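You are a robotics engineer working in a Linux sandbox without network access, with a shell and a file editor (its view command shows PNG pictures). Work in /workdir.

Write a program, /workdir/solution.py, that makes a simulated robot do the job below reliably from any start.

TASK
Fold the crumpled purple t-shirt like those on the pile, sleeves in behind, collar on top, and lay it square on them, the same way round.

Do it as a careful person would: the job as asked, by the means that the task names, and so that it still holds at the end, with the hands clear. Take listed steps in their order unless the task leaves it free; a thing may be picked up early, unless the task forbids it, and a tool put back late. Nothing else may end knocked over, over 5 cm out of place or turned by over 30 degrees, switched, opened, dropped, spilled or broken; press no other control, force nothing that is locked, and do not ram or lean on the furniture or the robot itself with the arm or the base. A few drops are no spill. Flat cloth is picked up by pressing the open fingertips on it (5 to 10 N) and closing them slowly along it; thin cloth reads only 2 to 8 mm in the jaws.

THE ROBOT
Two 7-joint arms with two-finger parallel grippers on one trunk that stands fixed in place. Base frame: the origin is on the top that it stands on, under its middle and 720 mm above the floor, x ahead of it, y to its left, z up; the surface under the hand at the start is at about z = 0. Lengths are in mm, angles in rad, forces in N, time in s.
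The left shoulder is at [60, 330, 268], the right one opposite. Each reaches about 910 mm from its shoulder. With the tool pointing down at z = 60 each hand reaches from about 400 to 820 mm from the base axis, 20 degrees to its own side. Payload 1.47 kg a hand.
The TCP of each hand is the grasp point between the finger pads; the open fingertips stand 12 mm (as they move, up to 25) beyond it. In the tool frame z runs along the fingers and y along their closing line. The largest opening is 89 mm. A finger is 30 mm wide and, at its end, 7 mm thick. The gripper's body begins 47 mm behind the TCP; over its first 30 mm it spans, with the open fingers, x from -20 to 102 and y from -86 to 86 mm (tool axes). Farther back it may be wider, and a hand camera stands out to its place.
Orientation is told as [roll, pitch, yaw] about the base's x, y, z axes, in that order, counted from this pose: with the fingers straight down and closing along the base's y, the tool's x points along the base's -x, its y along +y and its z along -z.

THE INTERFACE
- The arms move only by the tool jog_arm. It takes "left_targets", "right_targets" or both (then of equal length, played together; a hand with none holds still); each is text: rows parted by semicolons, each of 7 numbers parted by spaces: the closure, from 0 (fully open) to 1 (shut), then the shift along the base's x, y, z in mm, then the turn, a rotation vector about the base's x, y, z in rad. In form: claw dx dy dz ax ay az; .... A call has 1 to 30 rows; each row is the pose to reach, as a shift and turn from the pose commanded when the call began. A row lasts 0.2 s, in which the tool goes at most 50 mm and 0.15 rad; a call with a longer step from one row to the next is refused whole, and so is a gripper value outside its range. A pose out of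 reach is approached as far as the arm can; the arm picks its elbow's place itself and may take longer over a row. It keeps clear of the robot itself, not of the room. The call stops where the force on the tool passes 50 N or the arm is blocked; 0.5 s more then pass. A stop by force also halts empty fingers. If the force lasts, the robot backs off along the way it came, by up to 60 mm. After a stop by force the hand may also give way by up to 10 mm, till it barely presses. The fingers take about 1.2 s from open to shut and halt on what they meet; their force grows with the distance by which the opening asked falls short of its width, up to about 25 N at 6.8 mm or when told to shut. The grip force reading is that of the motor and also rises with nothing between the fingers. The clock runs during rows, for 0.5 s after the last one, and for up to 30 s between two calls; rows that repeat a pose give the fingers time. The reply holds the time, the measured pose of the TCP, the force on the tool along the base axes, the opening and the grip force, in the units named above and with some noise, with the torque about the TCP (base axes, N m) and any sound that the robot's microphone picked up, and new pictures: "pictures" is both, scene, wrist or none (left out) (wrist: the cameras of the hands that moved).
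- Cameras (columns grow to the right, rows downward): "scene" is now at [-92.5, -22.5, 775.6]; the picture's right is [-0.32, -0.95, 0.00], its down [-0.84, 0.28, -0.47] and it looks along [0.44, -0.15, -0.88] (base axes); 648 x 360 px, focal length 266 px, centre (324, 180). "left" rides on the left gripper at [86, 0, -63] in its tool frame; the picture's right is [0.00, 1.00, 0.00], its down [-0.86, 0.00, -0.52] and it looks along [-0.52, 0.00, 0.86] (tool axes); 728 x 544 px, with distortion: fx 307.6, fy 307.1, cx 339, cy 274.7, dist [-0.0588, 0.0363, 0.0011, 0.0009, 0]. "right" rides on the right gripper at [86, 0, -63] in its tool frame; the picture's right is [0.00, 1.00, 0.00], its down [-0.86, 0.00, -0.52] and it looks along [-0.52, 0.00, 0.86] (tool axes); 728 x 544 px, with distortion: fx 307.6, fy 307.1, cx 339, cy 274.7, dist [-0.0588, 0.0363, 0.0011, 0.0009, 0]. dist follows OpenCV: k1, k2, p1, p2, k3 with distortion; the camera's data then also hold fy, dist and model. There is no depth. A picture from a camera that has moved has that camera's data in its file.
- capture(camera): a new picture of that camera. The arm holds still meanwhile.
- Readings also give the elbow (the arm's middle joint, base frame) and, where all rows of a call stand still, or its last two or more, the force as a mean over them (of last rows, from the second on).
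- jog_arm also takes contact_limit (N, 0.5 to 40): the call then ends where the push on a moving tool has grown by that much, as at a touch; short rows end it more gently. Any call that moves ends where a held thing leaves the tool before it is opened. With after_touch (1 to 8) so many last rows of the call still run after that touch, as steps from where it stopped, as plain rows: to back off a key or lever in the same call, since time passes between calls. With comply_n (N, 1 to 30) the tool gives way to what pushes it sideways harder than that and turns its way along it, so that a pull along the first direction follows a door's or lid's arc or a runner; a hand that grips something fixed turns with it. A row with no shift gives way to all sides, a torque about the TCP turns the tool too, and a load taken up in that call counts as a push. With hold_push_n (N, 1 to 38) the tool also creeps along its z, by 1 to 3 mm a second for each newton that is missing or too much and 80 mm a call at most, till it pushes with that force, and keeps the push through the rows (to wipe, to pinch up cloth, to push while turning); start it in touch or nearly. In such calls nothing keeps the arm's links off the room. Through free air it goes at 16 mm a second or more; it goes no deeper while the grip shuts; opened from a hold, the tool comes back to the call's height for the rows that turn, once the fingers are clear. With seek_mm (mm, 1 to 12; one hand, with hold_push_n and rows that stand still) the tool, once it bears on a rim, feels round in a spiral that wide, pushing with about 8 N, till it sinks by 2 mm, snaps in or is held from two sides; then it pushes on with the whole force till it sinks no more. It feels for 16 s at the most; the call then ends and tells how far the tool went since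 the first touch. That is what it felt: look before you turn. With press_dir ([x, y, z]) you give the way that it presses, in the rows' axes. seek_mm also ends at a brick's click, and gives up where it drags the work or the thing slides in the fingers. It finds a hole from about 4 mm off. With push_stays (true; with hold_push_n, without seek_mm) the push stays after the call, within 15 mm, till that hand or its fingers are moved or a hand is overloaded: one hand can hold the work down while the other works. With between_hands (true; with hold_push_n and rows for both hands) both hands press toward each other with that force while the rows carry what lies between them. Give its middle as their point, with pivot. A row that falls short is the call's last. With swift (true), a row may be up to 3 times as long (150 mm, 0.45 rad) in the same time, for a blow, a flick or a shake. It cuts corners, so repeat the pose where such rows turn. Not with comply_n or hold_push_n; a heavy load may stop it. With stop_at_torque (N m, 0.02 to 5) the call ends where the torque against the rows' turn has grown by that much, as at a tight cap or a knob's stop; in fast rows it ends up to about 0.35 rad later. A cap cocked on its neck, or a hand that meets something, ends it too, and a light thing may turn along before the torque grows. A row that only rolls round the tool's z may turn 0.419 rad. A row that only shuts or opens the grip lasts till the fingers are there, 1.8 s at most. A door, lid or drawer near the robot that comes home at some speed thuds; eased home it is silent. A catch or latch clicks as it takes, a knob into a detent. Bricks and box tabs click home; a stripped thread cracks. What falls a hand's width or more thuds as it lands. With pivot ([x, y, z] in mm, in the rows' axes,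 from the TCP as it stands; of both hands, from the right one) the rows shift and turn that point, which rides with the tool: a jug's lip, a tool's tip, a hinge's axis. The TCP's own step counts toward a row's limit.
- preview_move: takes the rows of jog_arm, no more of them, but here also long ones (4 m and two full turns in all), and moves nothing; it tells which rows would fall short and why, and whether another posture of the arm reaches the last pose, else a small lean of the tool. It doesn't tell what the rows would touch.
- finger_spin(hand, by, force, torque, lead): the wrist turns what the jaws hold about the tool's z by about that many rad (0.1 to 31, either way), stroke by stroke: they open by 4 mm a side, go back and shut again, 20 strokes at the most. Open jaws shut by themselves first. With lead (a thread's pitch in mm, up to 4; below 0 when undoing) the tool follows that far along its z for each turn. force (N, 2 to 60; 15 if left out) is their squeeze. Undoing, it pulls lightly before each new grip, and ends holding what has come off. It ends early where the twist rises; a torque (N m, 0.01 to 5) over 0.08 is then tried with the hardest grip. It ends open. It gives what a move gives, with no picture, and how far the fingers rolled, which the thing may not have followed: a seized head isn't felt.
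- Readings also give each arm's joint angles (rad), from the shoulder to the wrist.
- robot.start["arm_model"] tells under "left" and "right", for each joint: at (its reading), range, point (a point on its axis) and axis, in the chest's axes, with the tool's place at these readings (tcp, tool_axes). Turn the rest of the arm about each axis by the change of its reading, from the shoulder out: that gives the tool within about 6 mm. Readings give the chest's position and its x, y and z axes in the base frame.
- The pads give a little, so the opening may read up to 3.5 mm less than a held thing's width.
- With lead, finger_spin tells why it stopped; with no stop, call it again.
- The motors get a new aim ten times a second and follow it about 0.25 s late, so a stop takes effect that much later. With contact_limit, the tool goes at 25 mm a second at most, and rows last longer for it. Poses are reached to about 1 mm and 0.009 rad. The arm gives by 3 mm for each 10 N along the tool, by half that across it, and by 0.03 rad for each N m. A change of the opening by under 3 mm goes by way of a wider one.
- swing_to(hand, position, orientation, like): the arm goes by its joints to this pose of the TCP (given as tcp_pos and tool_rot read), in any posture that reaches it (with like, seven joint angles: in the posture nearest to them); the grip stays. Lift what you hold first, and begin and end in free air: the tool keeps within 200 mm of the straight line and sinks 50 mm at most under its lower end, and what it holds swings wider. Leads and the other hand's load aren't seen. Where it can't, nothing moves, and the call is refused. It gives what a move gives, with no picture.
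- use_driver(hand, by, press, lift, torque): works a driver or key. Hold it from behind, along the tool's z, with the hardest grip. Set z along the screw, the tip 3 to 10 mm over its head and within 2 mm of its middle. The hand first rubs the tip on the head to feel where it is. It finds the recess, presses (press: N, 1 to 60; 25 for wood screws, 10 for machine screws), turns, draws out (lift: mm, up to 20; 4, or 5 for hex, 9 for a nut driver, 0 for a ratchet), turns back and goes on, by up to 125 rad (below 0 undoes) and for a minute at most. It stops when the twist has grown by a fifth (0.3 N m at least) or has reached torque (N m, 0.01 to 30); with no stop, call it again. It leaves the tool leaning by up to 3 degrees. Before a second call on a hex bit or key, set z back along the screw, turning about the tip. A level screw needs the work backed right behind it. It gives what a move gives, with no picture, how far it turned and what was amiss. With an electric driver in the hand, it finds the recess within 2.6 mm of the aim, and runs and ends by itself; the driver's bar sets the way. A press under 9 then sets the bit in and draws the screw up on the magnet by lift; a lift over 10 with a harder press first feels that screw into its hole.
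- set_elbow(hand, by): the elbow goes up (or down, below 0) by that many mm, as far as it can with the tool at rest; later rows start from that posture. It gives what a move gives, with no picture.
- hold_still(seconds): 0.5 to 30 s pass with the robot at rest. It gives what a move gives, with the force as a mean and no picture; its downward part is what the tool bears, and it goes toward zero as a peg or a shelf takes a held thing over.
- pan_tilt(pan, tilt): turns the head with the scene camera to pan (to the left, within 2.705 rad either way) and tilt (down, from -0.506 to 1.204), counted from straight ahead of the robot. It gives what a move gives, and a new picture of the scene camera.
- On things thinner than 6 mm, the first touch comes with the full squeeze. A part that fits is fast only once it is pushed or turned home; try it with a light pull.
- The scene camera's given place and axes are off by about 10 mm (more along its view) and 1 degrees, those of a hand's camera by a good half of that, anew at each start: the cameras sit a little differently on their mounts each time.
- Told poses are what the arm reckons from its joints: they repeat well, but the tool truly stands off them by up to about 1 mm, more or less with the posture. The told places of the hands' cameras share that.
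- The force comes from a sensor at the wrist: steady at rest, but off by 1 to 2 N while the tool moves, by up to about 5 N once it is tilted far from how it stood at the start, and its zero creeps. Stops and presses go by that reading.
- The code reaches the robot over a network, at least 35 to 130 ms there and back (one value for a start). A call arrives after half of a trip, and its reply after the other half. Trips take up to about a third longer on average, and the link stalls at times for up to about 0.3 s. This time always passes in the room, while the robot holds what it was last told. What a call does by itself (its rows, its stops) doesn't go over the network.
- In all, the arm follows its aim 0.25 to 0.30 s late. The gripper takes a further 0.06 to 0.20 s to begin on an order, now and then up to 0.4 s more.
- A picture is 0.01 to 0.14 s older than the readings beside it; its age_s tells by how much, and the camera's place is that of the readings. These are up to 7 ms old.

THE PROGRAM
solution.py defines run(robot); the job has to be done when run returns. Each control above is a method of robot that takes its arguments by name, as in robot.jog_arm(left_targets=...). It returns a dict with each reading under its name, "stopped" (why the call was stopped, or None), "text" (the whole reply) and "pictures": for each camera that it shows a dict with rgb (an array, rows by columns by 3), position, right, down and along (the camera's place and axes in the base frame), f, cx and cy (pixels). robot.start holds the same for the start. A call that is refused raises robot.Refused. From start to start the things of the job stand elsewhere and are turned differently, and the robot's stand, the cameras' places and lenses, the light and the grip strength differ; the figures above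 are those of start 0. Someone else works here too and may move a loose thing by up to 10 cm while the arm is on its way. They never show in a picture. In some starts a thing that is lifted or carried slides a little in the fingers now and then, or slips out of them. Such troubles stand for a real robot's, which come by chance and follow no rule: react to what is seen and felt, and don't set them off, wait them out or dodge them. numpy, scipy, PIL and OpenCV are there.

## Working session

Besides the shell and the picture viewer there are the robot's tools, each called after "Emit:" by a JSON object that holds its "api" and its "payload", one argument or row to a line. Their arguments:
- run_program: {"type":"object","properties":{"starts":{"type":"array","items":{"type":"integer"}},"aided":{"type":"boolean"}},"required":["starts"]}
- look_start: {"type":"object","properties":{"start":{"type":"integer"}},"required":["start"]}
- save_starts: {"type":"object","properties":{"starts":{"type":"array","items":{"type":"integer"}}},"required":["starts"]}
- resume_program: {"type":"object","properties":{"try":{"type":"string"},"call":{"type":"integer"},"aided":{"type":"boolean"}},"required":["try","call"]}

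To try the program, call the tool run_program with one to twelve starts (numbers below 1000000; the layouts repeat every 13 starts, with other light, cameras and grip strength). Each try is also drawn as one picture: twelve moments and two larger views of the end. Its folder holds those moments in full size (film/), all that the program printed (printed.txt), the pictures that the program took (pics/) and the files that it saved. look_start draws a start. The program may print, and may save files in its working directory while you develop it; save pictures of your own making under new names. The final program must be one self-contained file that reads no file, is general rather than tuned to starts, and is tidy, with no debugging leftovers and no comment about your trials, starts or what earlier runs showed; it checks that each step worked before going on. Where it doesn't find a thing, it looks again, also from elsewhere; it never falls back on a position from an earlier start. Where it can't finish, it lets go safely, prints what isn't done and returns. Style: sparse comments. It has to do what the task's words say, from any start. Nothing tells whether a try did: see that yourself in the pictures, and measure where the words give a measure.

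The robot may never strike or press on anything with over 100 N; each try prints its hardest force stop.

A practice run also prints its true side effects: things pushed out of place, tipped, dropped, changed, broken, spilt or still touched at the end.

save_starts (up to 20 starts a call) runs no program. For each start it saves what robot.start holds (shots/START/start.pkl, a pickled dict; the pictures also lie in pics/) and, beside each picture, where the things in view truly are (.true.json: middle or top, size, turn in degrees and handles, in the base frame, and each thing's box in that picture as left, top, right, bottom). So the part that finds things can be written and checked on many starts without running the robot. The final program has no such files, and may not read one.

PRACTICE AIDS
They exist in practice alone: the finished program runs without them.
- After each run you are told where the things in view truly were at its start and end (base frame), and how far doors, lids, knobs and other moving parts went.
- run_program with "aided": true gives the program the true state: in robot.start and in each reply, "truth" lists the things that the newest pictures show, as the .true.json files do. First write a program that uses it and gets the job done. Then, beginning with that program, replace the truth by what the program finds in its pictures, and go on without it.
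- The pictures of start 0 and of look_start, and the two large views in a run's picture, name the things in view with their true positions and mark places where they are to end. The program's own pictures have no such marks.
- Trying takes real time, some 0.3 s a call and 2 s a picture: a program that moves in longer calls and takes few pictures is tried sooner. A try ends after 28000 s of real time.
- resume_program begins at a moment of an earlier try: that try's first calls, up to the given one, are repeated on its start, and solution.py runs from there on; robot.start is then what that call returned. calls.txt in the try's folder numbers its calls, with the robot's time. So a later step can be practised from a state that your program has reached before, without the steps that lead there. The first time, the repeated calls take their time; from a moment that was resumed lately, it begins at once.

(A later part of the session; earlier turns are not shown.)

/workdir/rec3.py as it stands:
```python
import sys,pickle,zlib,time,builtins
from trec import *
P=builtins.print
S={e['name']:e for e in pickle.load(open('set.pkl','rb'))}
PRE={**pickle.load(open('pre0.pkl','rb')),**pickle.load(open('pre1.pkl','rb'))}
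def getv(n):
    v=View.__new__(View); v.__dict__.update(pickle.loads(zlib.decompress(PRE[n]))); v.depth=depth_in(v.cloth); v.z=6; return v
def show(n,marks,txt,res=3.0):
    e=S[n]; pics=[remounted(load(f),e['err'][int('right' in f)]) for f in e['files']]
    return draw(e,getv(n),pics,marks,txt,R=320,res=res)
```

View /workdir/v/a.png

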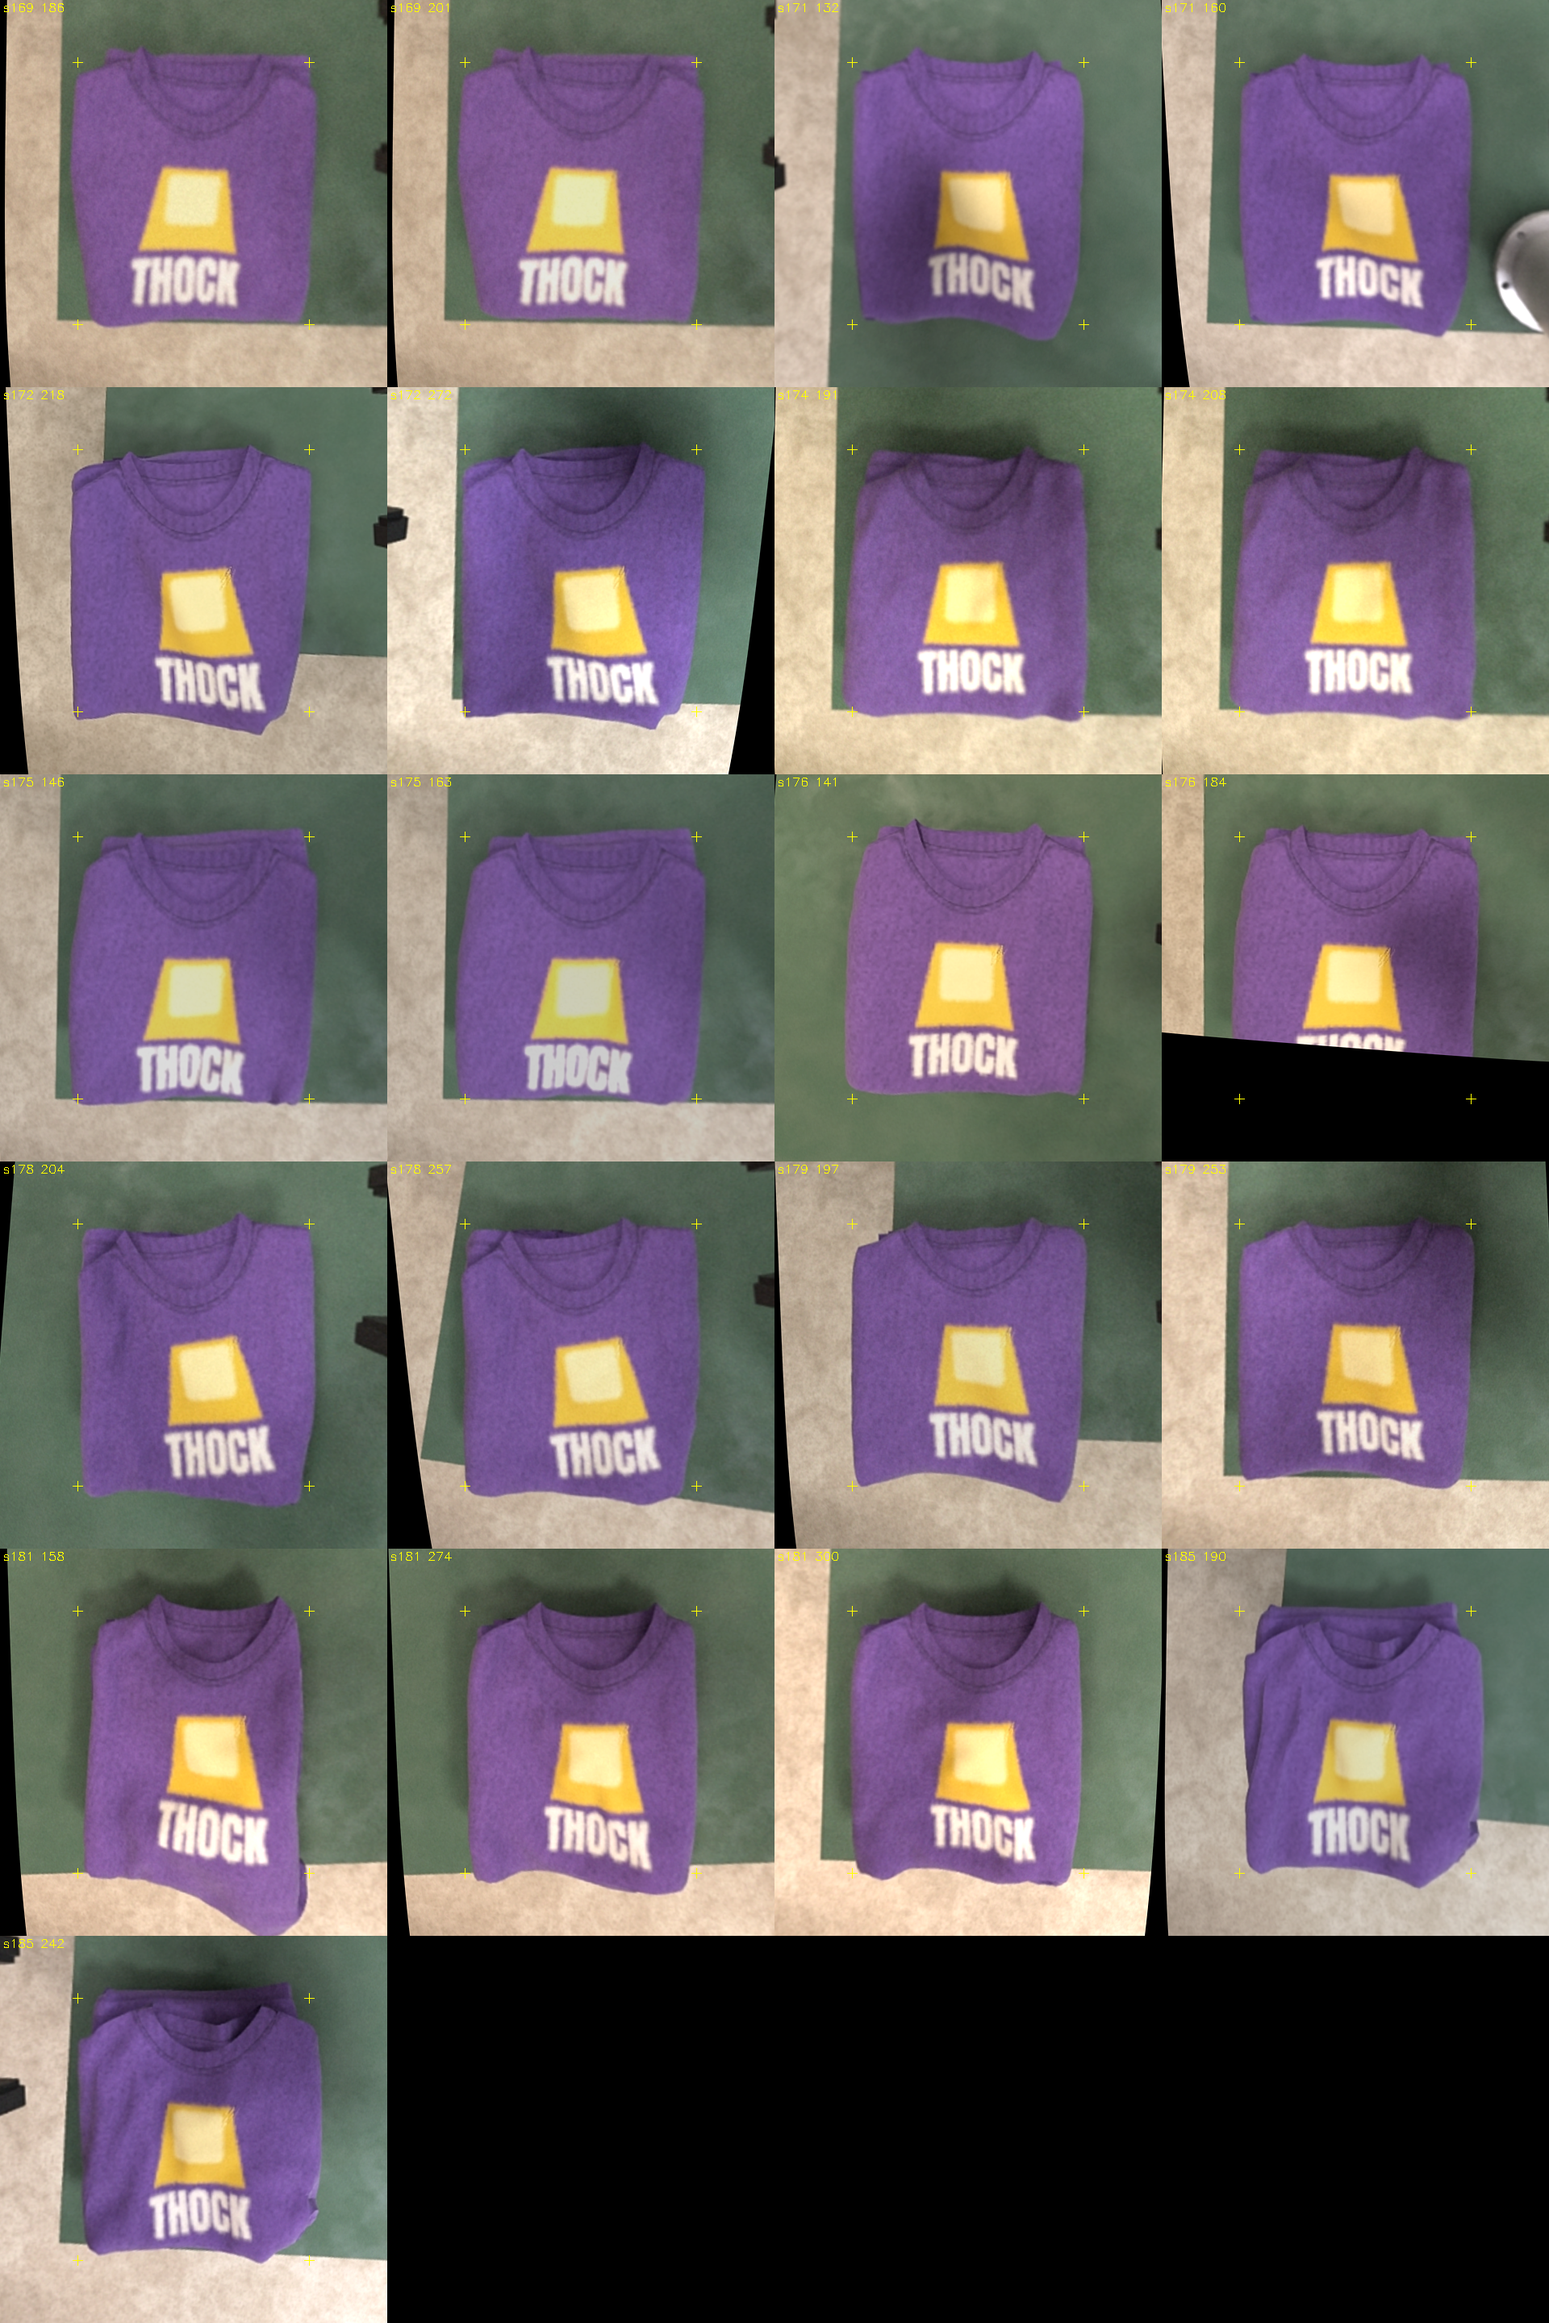

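View /workdir/v/b.png

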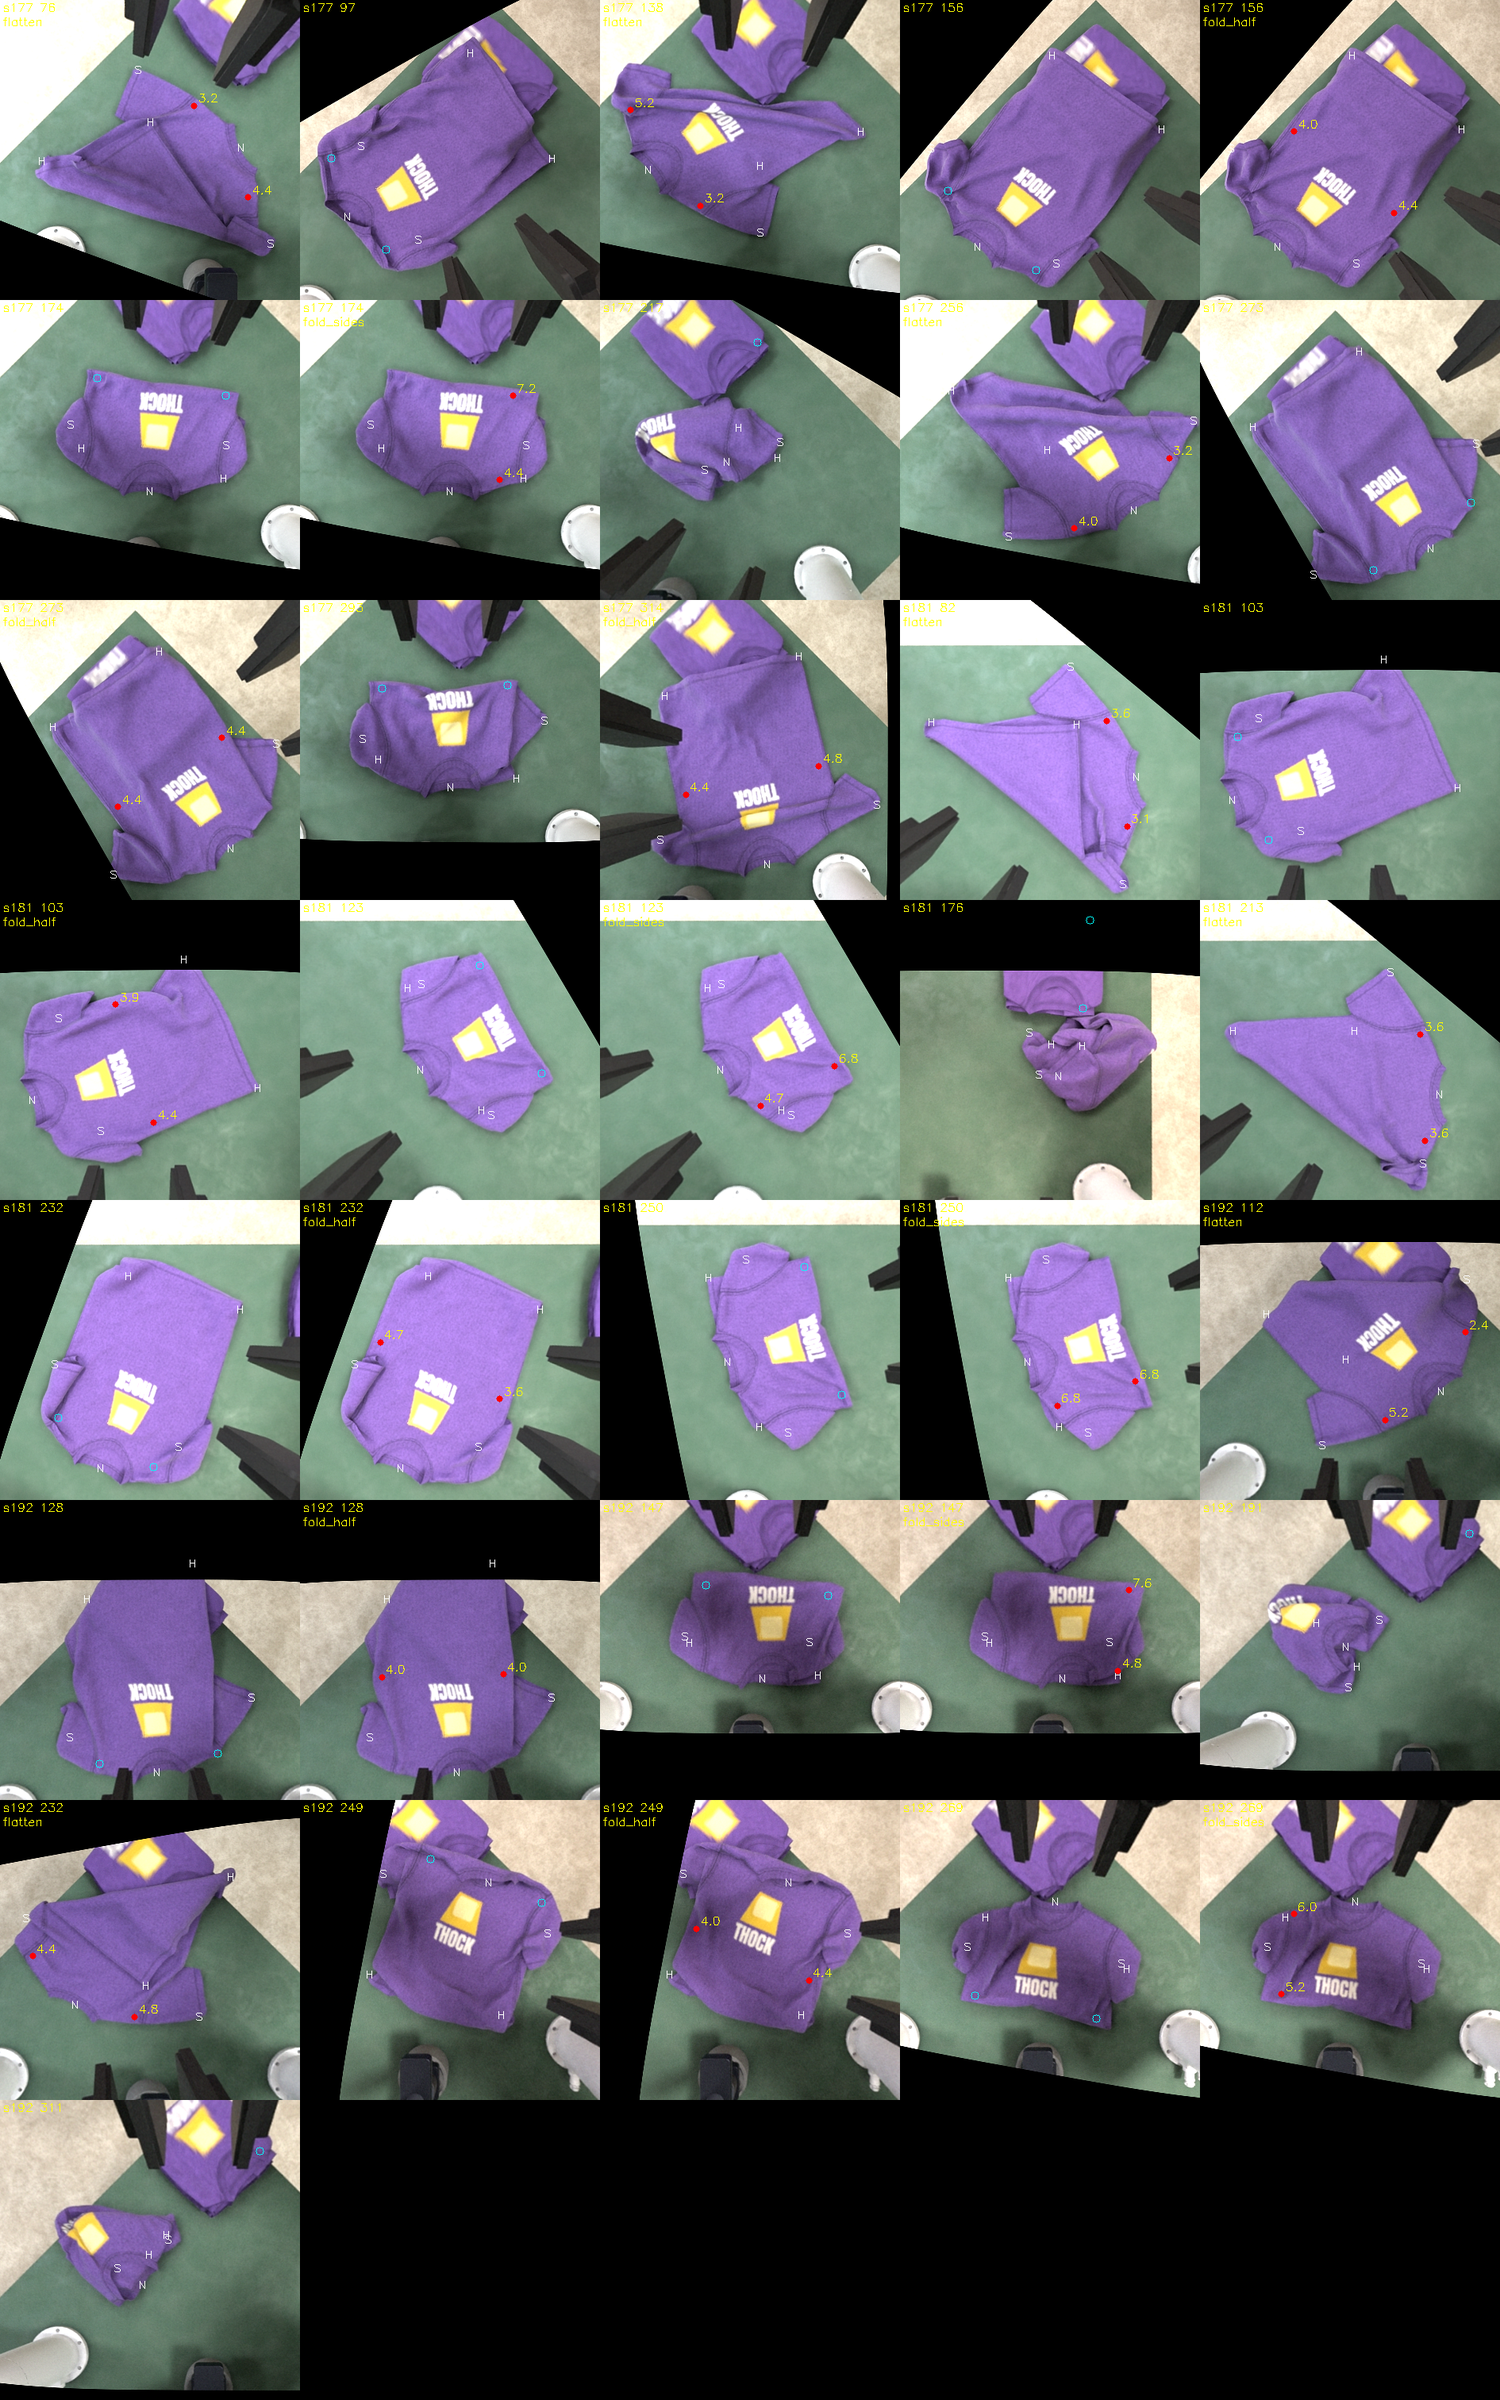

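```bash
cd /workdir && cat sides2.py; python sides2.py 019 020 021 022 026 031 | cut -c1-230
```

```text
import glob,re,sys,numpy as np
for d in sorted(glob.glob('runs/0*_start*')):
    if d[5:8]<(sys.argv[1] if len(sys.argv)>1 else '016'): continue
    try: L=open(d+'/log.txt').read().split('\n')
    except: continue
    for i,l in enumerate(L):
        if l.startswith('side '):
            half=[x for x in L[:i] if x.startswith('half')][-1].split()[1:]
            tr=[x for x in L[:i] if 'own_corners' in x]
            e=[j for j in range(i,len(L)) if L[j].startswith(('DID','VIEW'))]
            if not e or 'fold_sides' not in L[e[0]]: continue
            js=[x for x in L[i:e[0]] if 'jog_arm' in x]
            P=[re.findall(r'[LR] (\[.*?\]) g(\S+) F(\[.*?\]) q3=(\S+)',j) for j in js]
            P=[p for p in P if float(p[0][1])<15 and float(p[1][1])<15]
            p=np.array([eval(x[0])[:2] for x in P[0]]); c=0
            if tr: c=int(np.argmin(np.linalg.norm(p-eval(tr[-1].strip()[6:])['neck'][:2],axis=1)))
            ins=[x for x in L[i:] if x.startswith('inspect')]
            sp=[round(float(np.linalg.norm(np.subtract(eval(q[0][0]),eval(q[1][0]))))) for q in P]
            F=np.array([eval(x[2]) for x in P[1]]); u=np.subtract(eval(P[1][0][0]),eval(P[1][1][0])); u/=np.linalg.norm(u)
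            print(d[5:].replace('_start','s').ljust(8),f'L{int(d.split("start")[1])%13:<2}',np.round([float(x) for x in half[:3]]),'LR'[c],'collar',*[q[c][1] for q in P],'fold',*[q[1-c][1] for q in P],sp,'pull %.1f'%((F[1]-F[0])@u/2),np.round([float(x) for x in re.findall(r'-?\d+\.\d*',re.sub(r'\[\[.*|\[\(.*','',ins[0]))]) if ins else '')
019s15   L2  [-241.    9.    2.] R collar 6.8 6.5 5.9 fold 7.3 6.5 6.5 [181, 185, 185] pull 0.3 [-121. -141.   99.  115.]
019s17   L4  [-243.   11.    1.] R collar 6.7 6.4 6.4 6.4 fold 5.9 5.3 5.3 5.3 [183, 193, 193, 184] pull 1.3 [-100. -131.  111.  125.]
019s19   L6  [-238.    9.    2.] R collar 7.5 7.2 7.2 7.2 fold 7.5 6.5 6.5 6.8 [181, 184, 184, 180] pull 0.4 [ -96. -130.  110.  122.]
019s20   L7  [-256.   -3.    3.] R collar 6.0 5.6 5.6 fold 6.0 5.6 6.0 [194, 199, 197] pull 0.5 [-115. -127.  106.  126.]
019s21   L8  [-248.    4.    3.] R collar 6.4 4.8 4.8 fold 7.3 6.8 6.4 [187, 187, 187] pull 0.6 [-115. -145.  105.  119.]
019s24   L11 [-234.   17.    1.] R collar 6.8 6.4 6.4 fold 6.0 6.0 6.0 [177, 177, 174] pull -0.1 [-107. -129.  112.  123.]
019s3    L3  [-249.    2.    2.] R collar 7.1 6.8 6.8 6.8 fold 6.1 5.4 5.4 5.4 [194, 191, 191, 195] pull 0.5 [-113. -132.   96.  123.]
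020s155  L12 [-248.    6.    1.] L collar 5.9 5.9 5.6 5.6 fold 7.3 6.9 6.9 6.9 [187, 181, 181, 193] pull 0.4 [-112. -129.  115.  130.]
020s22   L9  [-245.    5.    1.] R collar 7.3 6.8 6.8 fold 6.8 6.8 6.8 [184, 189, 188] pull 0.1 [-115. -126.  101.  132.]
020s26   L0  [-244.   12.    2.] R collar 7.3 6.9 6.9 6.9 fold 7.6 6.9 6.9 6.9 [186, 190, 189, 186] pull 0.5 [-112. -129.  110.  127.]
020s27   L1  [-242.    6.    1.] R collar 7.2 6.4 6.4 fold 6.4 5.6 6.0 [182, 191, 184] pull 0.8 [ -99. -119.  110.  124.]
020s31   L5  [-243.    6.    2.] L collar 5.6 4.9 4.9 4.5 fold 6.3 5.9 5.9 5.9 [183, 179, 178, 188] pull 0.7 [-114. -125.  104.  124.]
020s32   L6  [-239.   12.    1.] R collar 8.2 7.6 7.6 7.6 fold 6.9 6.3 6.3 6.3 [182, 184, 184, 181] pull 0.6 [-109. -128.  122.  118.]
020s34   L8  [-249.    8.    3.] R collar 1.9 1.9 1.9 fold 6.5 5.7 5.7 [189, 186, 188] pull 0.8 [-109. -173.   97.  125.]
020s34   L8  [-265.   -2.    6.] R collar 1.5 1.5 1.5 fold 6.8 6.1 6.1 [203, 204, 202] pull 0.1 [-114. -166.   96.  119.]
020s37   L11 [-248.    1.    4.] R collar 6.7 6.7 6.4 fold 6.7 6.4 6.4 [188, 190, 189] pull -0.1 [-110. -130.  112.  123.]
020s42   L3  [-242.    4.    4.] R collar 7.6 7.2 7.2 fold 6.5 6.0 5.5 [187, 186, 185] pull 0.3 [-119. -125.  111.  122.]
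020s49   L10 [-244.    1.    8.] R collar 6.7 6.7 6.7 fold 5.9 5.6 5.6 [185, 186, 185] pull -0.1 [-116. -126.  113.  125.]
021s39   L0  [-236.   14.    2.] R collar 8.0 7.2 7.2 7.2 fold 6.8 6.4 6.4 6.4 [178, 181, 181, 179] pull 0.2 [-107. -127.  116.  124.]
021s40   L1  [-237.   11.    2.] R collar 6.8 6.4 6.4 fold 4.8 4.8 4.8 [179, 186, 180] pull 0.5 [ -98. -130.  110.  123.]
021s44   L5  [-246.   10.    1.] L collar 6.5 6.5 6.5 6.5 fold 6.5 5.2 5.2 5.6 [185, 180, 181, 191] pull 0.8 [-107. -126.  104.  132.]
021s46   L7  [-250.    3.    1.] R collar 6.6 6.6 6.2 fold 7.0 7.0 7.0 [190, 191, 186] pull 0.9 [-111. -124.  110.  131.]
021s47   L8  [-236.   12.    1.] R collar 6.1 3.4 3.4 fold 6.8 6.1 6.1 [175, 178, 176] pull 0.3 [-127. -130.   96.  119.]
021s50   L11 [-242.    5.    1.] R collar 7.2 6.5 6.5 fold 6.8 6.5 6.8 [183, 186, 183] pull 0.7 [-115. -122.  106.  127.]
021s51   L12 [-251.    9.    1.] L collar 5.9 5.6 5.6 5.6 fold 6.3 4.9 4.9 4.9 [192, 179, 179, 188] pull 0.5 [-103. -146.  111.  126.]
021s51   L12 [-249.    7.    2.] L collar 6.6 5.9 5.9 5.9 fold 8.8 8.0 7.7 7.7 [189, 180, 179, 187] pull 0.4 [-112. -126.  117.  128.]
021s60   L8  [-242.    7.    1.] R collar 7.3 6.8 6.8 fold 7.9 7.7 7.3 [167, 167, 165] pull -0.6 [-119. -151.  105.  116.]
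021s68   L3  [-247.    4.    3.] R collar 6.8 6.5 6.5 6.5 fold 6.0 5.2 5.2 5.2 [184, 184, 185, 184] pull 0.8 [-114. -125.  109.  132.]
023s34   L8  [-249.    8.    2.] R collar 5.7 4.9 4.9 fold 7.2 6.8 6.5 [182, 181, 181] pull 0.5 [-121. -145.   99.  124.]
024s34   L8  [-249.    9.    2.] R collar 6.1 5.7 5.7 fold 6.8 6.5 6.5 [182, 184, 184] pull 0.8 [-117. -136.   97.  138.]
025s34   L8  [-249.    9.    2.] R collar 6.5 4.9 4.9 fold 7.2 6.8 6.5 [185, 191, 189] pull 0.9 [-115. -142.   97.  135.]
026s101  L10 [-233.   10.    3.] R collar 7.9 7.7 7.7 fold 6.8 5.9 5.9 [173, 176, 175] pull 0.3 [-120. -121.  115.  134.]
026s114  L10 [-243.   10.    1.] R collar 5.9 5.9 5.9 fold 6.9 5.9 5.9 [183, 186, 184] pull -0.2 [-123. -122.  105.  133.]
026s168  L12 [-244.   10.    2.] L collar 7.3 6.8 6.8 6.8 fold 6.8 6.5 6.5 6.5 [171, 161, 161, 179] pull 1.5 [-114. -128.  100.  131.]
026s28   L2  [-245.   11.    3.] R collar 6.7 6.4 6.4 fold 7.7 6.7 7.0 [183, 189, 186] pull 0.4 [-114. -128.  105.  128.]
026s35   L9  [-242.   11.    1.] R collar 6.3 5.9 5.9 fold 5.9 5.9 5.9 [180, 185, 183] pull 0.7 [-114. -123.   95.  126.]
026s57   L5  [-241.   14.    4.] L collar 7.7 7.1 7.1 7.1 fold 6.8 6.0 6.0 6.0 [177, 174, 173, 189] pull 2.2 [-118. -123.   99.  125.]
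026s73   L8  [-244.   11.    2.] R collar 6.8 6.5 6.5 fold 6.8 6.1 4.9 [182, 184, 182] pull 0.8 [-111. -124.  108.  136.]
026s81   L3  [-251.   10.    2.] R collar 6.8 6.4 6.4 6.4 fold 5.6 4.8 4.8 4.8 [191, 201, 200, 202] pull 2.1 [-119. -128.  101.  130.]
026s86   L8  [-244.    3.    8.] R collar 5.9 5.6 5.9 fold 5.9 5.2 4.9 [186, 188, 186] pull 0.2 [-116. -127.  100.  125.]
031s169  L0  [-238.    8.    1.] R collar 7.3 6.8 6.8 6.8 fold 5.9 5.7 5.7 5.7 [180, 188, 188, 183] pull 1.6 [-116. -123.  110.  133.]
031s171  L2  [-246.    9.    2.] R collar 7.3 6.9 6.9 fold 4.3 4.3 4.3 [183, 189, 187] pull 1.9 [-110. -126.  104.  133.]
031s172  L3  [-240.   13.    3.] R collar 7.3 6.7 6.7 fold 7.3 6.7 6.7 [178, 180, 182] pull -0.1 [-113. -126.  109.  125.]
031s174  L5  [-242.    3.    1.] L collar 7.1 6.7 6.7 6.7 fold 7.6 6.7 6.7 7.1 [180, 175, 175, 187] pull 0.9 [-114. -124.  110.  124.]
031s175  L6  [-233.   15.    2.] R collar 6.1 5.7 5.7 5.7 fold 6.3 5.7 5.7 5.7 [175, 182, 182, 180] pull 2.4 [-116. -123.  112.  131.]
031s176  L7  [-242.    2.    1.] R collar 6.8 6.5 6.5 fold 6.5 6.5 6.5 [181, 181, 181] pull 0.6 [-114. -120.  111.  132.]
031s177  L8  [-250.    8.    4.] R collar 4.4 4.0 4.0 fold 7.2 6.8 6.4 [188, 188, 188] pull -0.1 [-113. -131.  105.  138.]
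031s178  L9  [-243.   11.    3.] R collar 7.1 6.7 6.7 fold 7.1 6.7 6.7 [180, 186, 184] pull 0.6 [-107. -128.  111.  131.]
031s179  L10 [-243.   -0.    4.] R collar 7.6 7.3 7.3 fold 6.4 5.9 5.9 [183, 184, 184] pull 0.7 [-109. -116.  107.  125.]
031s181  L12 [-250.    4.    3.] L collar 4.7 4.4 4.4 4.4 fold 6.8 6.5 6.5 6.5 [185, 180, 179, 196] pull 0.4 [-105. -178.  104.  135.]
031s181  L12 [-244.    5.    5.] L collar 6.8 6.5 6.5 6.5 fold 6.8 6.8 6.5 6.5 [181, 173, 174, 192] pull 1.3 [-107. -128.  106.  128.]
031s185  L3  [-238.   -1.    1.] R collar 6.4 6.0 6.0 fold 6.4 5.2 5.6 [176, 178, 179] pull 0.0 [-108. -119.  115.  132.]
031s192  L10 [-241.    9.    2.] R collar 4.8 4.0 4.0 fold 7.6 6.4 6.4 [179, 184, 182] pull 0.1 [-123. -175.   97.  120.]
031s192  L10 [-254.    2.    7.] R collar 6.0 4.8 4.8 4.8 fold 5.2 4.8 4.8 4.8 [179, 189, 189, 192] pull 1.3 [-110. -148.   98.  120.]
```

```bash
cd /workdir && grep -H "^inspect" runs/031_start*/log.txt runs/026_start*/log.txt | sed 's/runs\///; s/\/log.txt:inspect//; s/np.float64//' | cut -c1-190; cat half2.py | head -30; grep -E "^(half|side|face|DID|a pinch|a move)" runs/031_start185/log.txt runs/031_start179/log.txt | cut -c18-200; grep -B6 -A12 "held thing left" runs/031_start179/log.txt | grep -v truth | cut -c1-240 | head -30
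```

```text
031_start169 [-116.45 -123.27] [109.64 132.86] [[0.52, 0.08, 0.19], [0.43, 0.74, 0.22], [0.06, 0.15, 0.24], [0.1, 0.01, 0.0]] [(0.2558663368225105)]
031_start169 [-114.47 -123.27] [109.64 132.86] [[0.52, 0.01, 0.25], [0.33, 0.71, 0.33], [0.06, 0.18, 0.12], [0.1, 0.01, -0.0]] [(0.29901151657104563)]
031_start171 [-110.04 -125.5 ] [104.1  132.97] [[0.52, 0.03, 0.41], [0.12, 0.1, 0.07], [0.17, 0.22, 0.08], [0.16, 0.2, -0.0]] [(0.28774090992878015)]
031_start171 [-106.55 -126.18] [107.8  125.99] [[0.19, 0.14, 0.32], [0.05, 0.12, 0.09], [0.2, 0.1, 0.09], [0.01, 0.1, 0.0]] [(0.4575470025891042)]
031_start172 [-112.96 -126.28] [108.71 125.27] [[0.16, 0.44, 0.09], [0.26, 0.11, 0.08], [0.2, 0.11, 0.08], [0.06, 0.34, 0.12]] [(0.7091675186157218)]
031_start172 [-111.02 -127.99] [112.43 125.16] [[0.15, 0.36, 0.05], [0.17, 0.0, 0.09], [0.29, 0.09, 0.12], [0.23, 0.55, 0.16]] [(0.6158027410428168)]
031_start174 [-114.08 -124.02] [109.91 124.44] [[0.12, 0.1, 0.42], [0.31, 0.28, 0.13], [0.1, 0.02, -0.0], [0.11, 0.28, 0.07]] [(0.22245717366536333)]
031_start174 [-113.99 -124.05] [111.89 122.46] [[0.02, 0.15, 0.36], [0.31, 0.35, 0.15], [0.1, 0.02, -0.0], [0.21, 0.28, 0.1]] [(0.21324944814046098)]
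031_start175 [-115.69 -123.41] [112.02 131.09] [[0.43, 0.38, 0.07], [0.39, 0.31, 0.13], [0.07, 0.22, 0.15], [0.22, 0.2, 0.08]] [(0.30213857961972934)]
031_start175 [-115.69 -123.47] [112.31 131.09] [[0.43, 0.43, 0.13], [0.39, 0.43, 0.18], [0.07, 0.22, 0.25], [0.23, 0.08, 0.09]] [(0.3783570761719845)]
031_start176 [-113.79 -119.69] [111.22 132.04] [[0.48, 0.06, 0.31], [0.3, 0.05, 0.23], [0.11, 0.05, 0.16], [0.18, 0.0, 0.05]] [(0.1086381340026854)]
031_start176 [-112.55 -123.34] [112.34 123.56] [[0.07, 0.01, 0.2], [0.24, 0.19, 0.16], [0.06, 0.05, 0.12], [0.23, 0.04, 0.07]] [(0.13712379281223214)]
031_start177 [-113.21 -131.  ] [104.63 137.73] [[0.75, 0.6, 0.43], [0.27, 0.63, 0.14], [0.43, 0.09, 0.14], [0.14, 0.12, 0.08]] [(0.39856638590494775)]
031_start178 [-106.71 -127.89] [111.23 131.04] [[0.43, 0.34, 0.48], [0.04, 0.01, 0.09], [0.28, 0.01, 0.19], [0.18, 0.01, 0.09]] [(0.6832015895843497)]
031_start178 [-110.82 -126.78] [109.67 126.54] [[0.22, 0.05, 0.31], [0.16, 0.05, 0.1], [0.23, 0.02, 0.09], [0.1, 0.21, 0.18]] [(0.5778103698779162)]
031_start179 [-108.55 -115.95] [107.44 125.26] [[0.16, 0.32, 0.25], [0.05, 0.11, 0.07], [0.29, 0.04, 0.09], [0.0, 0.18, 0.08]] [(0.5295762888590492)]
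031_start179 [-108.19 -122.33] [108.19 120.92] [[0.05, 0.31, 0.25], [0.03, 0.1, 0.05], [0.02, 0.12, 0.18], [0.03, 0.15, 0.07]] [(0.43473638375783347)]
031_start181 [-104.7  -178.08] [104.03 134.56] [[0.6, 0.42, 0.59], [0.13, 0.12, 0.09], [2.67, 1.41, 0.17], [0.17, 0.1, 0.49]] [(0.5036592554626554)]
031_start181 [-106.79 -128.31] [106.17 127.88] [[0.28, 0.25, 0.49], [0.03, 0.08, 0.1], [0.3, 0.26, 0.25], [0.06, 0.16, 0.08]] [(0.401411429535906)]
031_start181 [-107.18 -129.1 ] [107.   129.31] [[0.35, 0.23, 0.44], [0.02, 0.02, 0.1], [0.34, 0.24, 0.22], [0.02, 0.02, 0.15]] [(0.44228966444507267)]
031_start185 [-108.19 -119.3 ] [115.   132.21] [[0.49, 0.25, 0.12], [0.03, 0.31, 0.06], [0.13, 0.05, 0.18], [0.36, 0.0, 0.1]] [(0.15982536315917883)]
031_start185 [-112.93 -127.16] [112.43 126.32] [[0.21, 0.11, 0.19], [0.26, 0.03, 0.07], [0.25, 0.28, 0.22], [0.23, 0.22, 0.09]] [(0.140819554621328)]
031_start192 [-122.59 -175.31] [ 97.4  120.39] [[0.08, 0.12, 0.34], [0.72, 0.88, 0.04], [2.54, 1.4, 0.27], [0.48, 0.03, 0.0]] [(0.5594410817092411)]
031_start192 [-109.94 -148.01] [ 97.89 120.26] [[0.08, 0.15, 0.15], [0.12, 0.08, 0.12], [1.24, 0.5, 0.17], [0.46, 0.05, 0.09]] [(0.7019002362586152)]
026_start101 [-120.29 -120.95] [114.74 133.98] [[0.57, 0.49, 0.38], [0.61, 0.35, 0.06], [0.05, 0.21, 0.06], [0.34, 0.08, 0.13]] [(0.37603508631388394)]
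026_start101 [-119.82 -126.18] [115.8  126.53] [[0.22, 0.39, 0.33], [0.59, 0.09, 0.25], [0.2, 0.12, 0.21], [0.4, 0.19, 0.11]] [(0.4047998778064567)]
026_start114 [-123.15 -121.56] [104.81 132.87] [[0.52, 0.2, 0.33], [0.75, 0.44, 0.04], [0.02, 0.05, 0.12], [0.13, 0.13, 0.18]] [(1.192268180847167)]
026_start168 [-114.09 -128.29] [ 99.89 130.9 ] [[0.42, 0.02, 0.42], [0.31, 0.14, 0.12], [0.3, 0.39, 0.21], [0.36, 0.06, 0.15]] [(0.32171436856281127)]
026_start168 [-108.97 -126.87] [108.91 126.58] [[0.22, 0.18, 0.42], [0.07, 0.28, 0.19], [0.23, 0.09, 0.19], [0.07, 0.17, 0.13]] [(0.702460040595516)]
026_start28 [-113.78 -127.82] [105.02 128.49] [[0.31, 0.12, 0.44], [0.3, 0.14, 0.18], [0.28, 0.25, 0.28], [0.12, 0.18, 0.14]] [(0.2330710326505556)]
026_start28 [-109.25 -128.22] [110.52 126.76] [[0.23, 0.14, 0.53], [0.08, 0.06, 0.12], [0.3, 0.04, 0.18], [0.14, 0.05, 0.08]] [(0.5587503974602517)]
026_start35 [-113.88 -122.76] [ 95.31 126.36] [[0.21, 0.03, 0.4], [0.3, 0.14, 0.09], [0.04, 0.13, 0.13], [0.58, 0.04, 0.13]] [(0.2904198686281845)]
026_start35 [-105.38 -124.12] [106.47 122.96] [[0.05, 0.15, 0.41], [0.1, 0.05, 0.08], [0.1, 0.11, 0.1], [0.05, 0.0, 0.11]] [(0.6543359135672939)]
026_start52 [ -99.37 -122.08] [ 95.06 116.13] [[0.28, 0.15, 0.23], [0.39, 0.2, 0.18], [0.0, 0.02, 0.14], [0.59, 0.09, 0.1]] [(0.619519561666363)]
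026_start57 [-117.65 -122.8 ] [ 98.8  125.16] [[0.15, 0.08, 0.06], [0.48, 0.03, 0.13], [0.04, 0.03, -0.0], [0.41, 0.03, 0.13]] [(0.32597804069518954)]
026_start57 [-119.69 -122.8 ] [ 98.84 123.48] [[0.07, 0.2, 0.12], [0.58, 0.03, 0.26], [0.04, 0.03, -0.0], [0.41, 0.03, 0.13]] [(0.3189631402428694)]
026_start73 [-111.09 -123.59] [108.24 136.44] [[0.69, 0.19, 0.46], [0.17, 0.27, 0.14], [0.08, 0.11, 0.11], [0.04, 0.36, 0.11]] [(0.5610312779744464)]
026_start73 [-111.1  -124.68] [107.92 135.02] [[0.62, 0.33, 0.4], [0.17, 0.21, 0.11], [0.13, 0.03, 0.09], [0.02, 0.32, 0.22]] [(0.5852665265401202)]
026_start81 [-118.95 -127.64] [101.22 129.88] [[0.38, 0.18, 0.31], [0.55, 0.4, 0.02], [0.27, 0.08, 0.04], [0.3, 0.05, 0.06]] [(0.2523694992065417)]
026_start81 [-111.1  -130.24] [111.94 128.97] [[0.33, 0.31, 0.36], [0.17, 0.44, 0.12], [0.39, 0.08, 0.08], [0.21, 0.13, 0.06]] [(0.4612961056560504)]
026_start86 [-115.75 -127.27] [100.46 125.26] [[0.16, 0.12, 0.38], [0.39, 0.18, 0.15], [0.25, 0.08, 0.16], [0.34, 0.08, 0.18]] [(0.5976154804229727)]
026_start86 [-115.77 -128.72] [100.46 123.86] [[0.09, 0.08, 0.37], [0.39, 0.12, 0.05], [0.32, 0.17, 0.1], [0.34, 0.11, 0.21]] [(0.46624088287353427)]
from rec3 import *
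import trec
ims=[]
def shade(n,pose,r=1.5):
    e=S[n]; pic=remounted(load(e['files'][0]),e['err'][int('right' in e['files'][0])])
    s,l=np.meshgrid(np.arange(-240,240,r),np.arange(30,-290,-r))
    return cv2.remap(pic['rgb'],project(pic,join(pose(s,l),10).astype(np.float32)),None,cv2.INTER_CUBIC)[:,:,::-1].copy()
for a in S:
    if a not in PRE or a[:2] not in ('19','20','21','16'): continue
    v=getv(a); log=[]; trec.print=lambda *x: log.append(np.round(x[1:],2).tolist())
    h=find_half(v)
    if h:
        im=shade(a,h[0]); im=np.clip(im*(170/np.median(im[60:160,80:240].max(2))),0,255).astype(np.uint8)
        cv2.putText(im,a+' '+str(log[-1][2:4]),(3,12),0,0.45,(0,255,255),1); ims.append(im)
    elif S[a]['after']=='fold_half': P(a,log)
cv2.imwrite('v/a.png',grid(ims,6)); P(len(ims))
/log.txt:DID make_room 57.9 95.9 
/log.txt:DID trail 102.3 144.5 
/log.txt:face 0.006425781038167761 [0. 0.] [0.]
/log.txt:a pinch caught too little cloth
/log.txt:DID spread 191.0 226.9 
/log.txt:DID flatten 232.3 264.9 
/log.txt:half -315.4214397909361 -12.660230378980717 65.76802232952909 0.012589498980595248 -174.27534918601614 150.16960656931298 -211.1892811402616 227.10277177041814
/log.txt:face 0.4548579603433609 [-170.  160.] [0.]
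/log.txt:DID fold_half 276.4 305.5 
/log.txt:half -238.07236810417794 -1.3869786821455783 1.2767765132813338 -0.0010283498565777371 -175.22000422354466 177.54851177802163 -211.06504052161995 209.41144000371708
/log.txt:side -51.0 [22.68 14.06 23.09 11.62  5.75 12.07  7.82 12.27 24.59 11.55 25.55 12.84  0.75 11.48  1.6  11.37]
/log.txt:DID fold_sides 312.9 349.9 
/log.txt:DID make_room 56.9 96.7 
/log.txt:DID trail 102.9 135.6 
/log.txt:face 0.4800902961987831 [-159.64  176.83] [0.18]
/log.txt:DID spread 141.6 177.2 
/log.txt:half -212.5467212113062 21.08038148448115 50.101468862018336 -0.5693163007910194 -140.79942613216343 277.8173435136656 -140.79942613216343 319.92991606467433
/log.txt:face 0.4596229249780828 [  0.   178.19] [0.]
/log.txt:a move was stopped: stopped in row 4 (right hand): the held thing left the tool; the commanded pose is now the measured one
/log.txt:face 0.45799239657141944 [  0.   181.21] [0.]
/log.txt:DID flatten 219.0 252.1 
/log.txt:half -304.06989473980775 15.638240594319136 30.81493754858684 -0.9452262957792987 -64.42249242140765 357.86495897435697 -104.17317103863562 396.19959947386417
/log.txt:face 0.36983692927010864 [-158.11  166.18] [0.]
/log.txt:DID fold_half 270.1 299.6 
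/log.txt:half -242.54563256513762 -0.3046181440774585 3.866899917811324 -0.029340224445771668 -173.5507398655289 173.99820991430326 -213.93445401367433 225.07929019743963
/log.txt:side -51.0 [20.79  9.54 20.71  9.41  5.68 11.35  8.16 11.45 22.72 12.63 22.65 11.76  1.1  11.58  2.6  11.49]
/log.txt:DID fold_sides 306.4 340.3 
   >> taken
#93 jog_arm real 3 t=194.5 L [176.4, -10.5, 29.8] g44.8 F[-0.4, -0.2, -1.0] q3=0.04 q7=0.58 R [372.2, -185.0, 30.2] g44.0 F[-0.2, -0.4, -0.2] q3=0.09 q7=1.07 
#94 jog_arm real 68 t=202.7 L [177.3, -12.3, 27.4] g3.9 F[-0.1, 0.9, 6.3] q3=0.04 q7=0.59 R [373.7, -184.2, 27.4] g5.6 F[-0.2, 0.6, 6.0] q3=0.09 q7=1.07 
#95 jog_arm real 13 t=203.9 L [189.0, 2.7, 83.5] g3.9 F[0.7, -1.3, 1.4] q3=0.05 q7=0.47 R [379.8, -174.3, 82.7] g0.0 F[2.0, 0.7, 3.6] q3=0.10 q7=1.11 stopped in row 4 (right hand): the held thing left the tool; the commanded pose is now the
a move was stopped: stopped in row 4 (right hand): the held thing left the tool; the commanded pose is now the measured one
#96 jog_arm real 9 t=205.1 L [187.5, 5.4, 81.4] g30.8 F[0.0, -0.1, -0.6] q3=0.05 q7=0.46 R [377.2, -175.9, 79.7] g0.0 F[-0.2, -0.2, -0.2] q3=0.10 q7=1.12 
#97 jog_arm real 2 t=206.5 L [187.0, 5.8, 194.7] g30.8 F[-0.2, -0.4, -1.1] q3=0.06 q7=0.44 R [377.1, -175.8, 79.7] g0.0 F[0.0, 0.0, 0.0] q3=0.10 q7=1.12 
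#98 jog_arm real 1 t=207.9 L [187.1, 5.8, 194.2] g30.8 F[-0.1, -0.2, -1.2] q3=0.06 q7=0.44 R [377.2, -175.8, 79.7] g30.8 F[-0.3, -0.1, -0.3] q3=0.10 q7=1.12 
#99 jog_arm real 2 t=209.5 L [187.1, 5.8, 194.2] g30.8 F[0.0, -0.3, -1.1] q3=0.06 q7=0.44 R [376.8, -175.6, 195.6] g30.8 F[0.1, -0.1, -0.3] q3=0.10 q7=1.13 
#100 swing_to real 2 t=211.3 L [296.0, -7.4, 363.3] g30.8 F[-0.1, -0.2, -1.0] q3=0.03 q7=1.30 R [376.9, -175.5, 195.3] g30.8 F[-0.2, 0.2, 0.2] q3=0.10 q7=1.13 
#101 swing_to real 2 t=213.8 L [296.0, -7.4, 363.0] g30.8 F[-0.4, -0.1, -1.6] q3=0.03 q7=1.30 R [339.6, -430.6, 355.6] g30.8 F[-0.2, -0.1, -0.1] q3=-0.01 q7=-0.33 
   >> taken
#103 swing_to real 3 t=219.0 L [202.4, 51.3, 337.0] g30.8 F[0.1, -0.1, -0.5] q3=-0.00 q7=-2.37 R [339.8, -430.4, 355.4] g30.8 F[-0.1, 0.0, 0.1] q3=-0.01 q7=-0.33 
   >> taken
```

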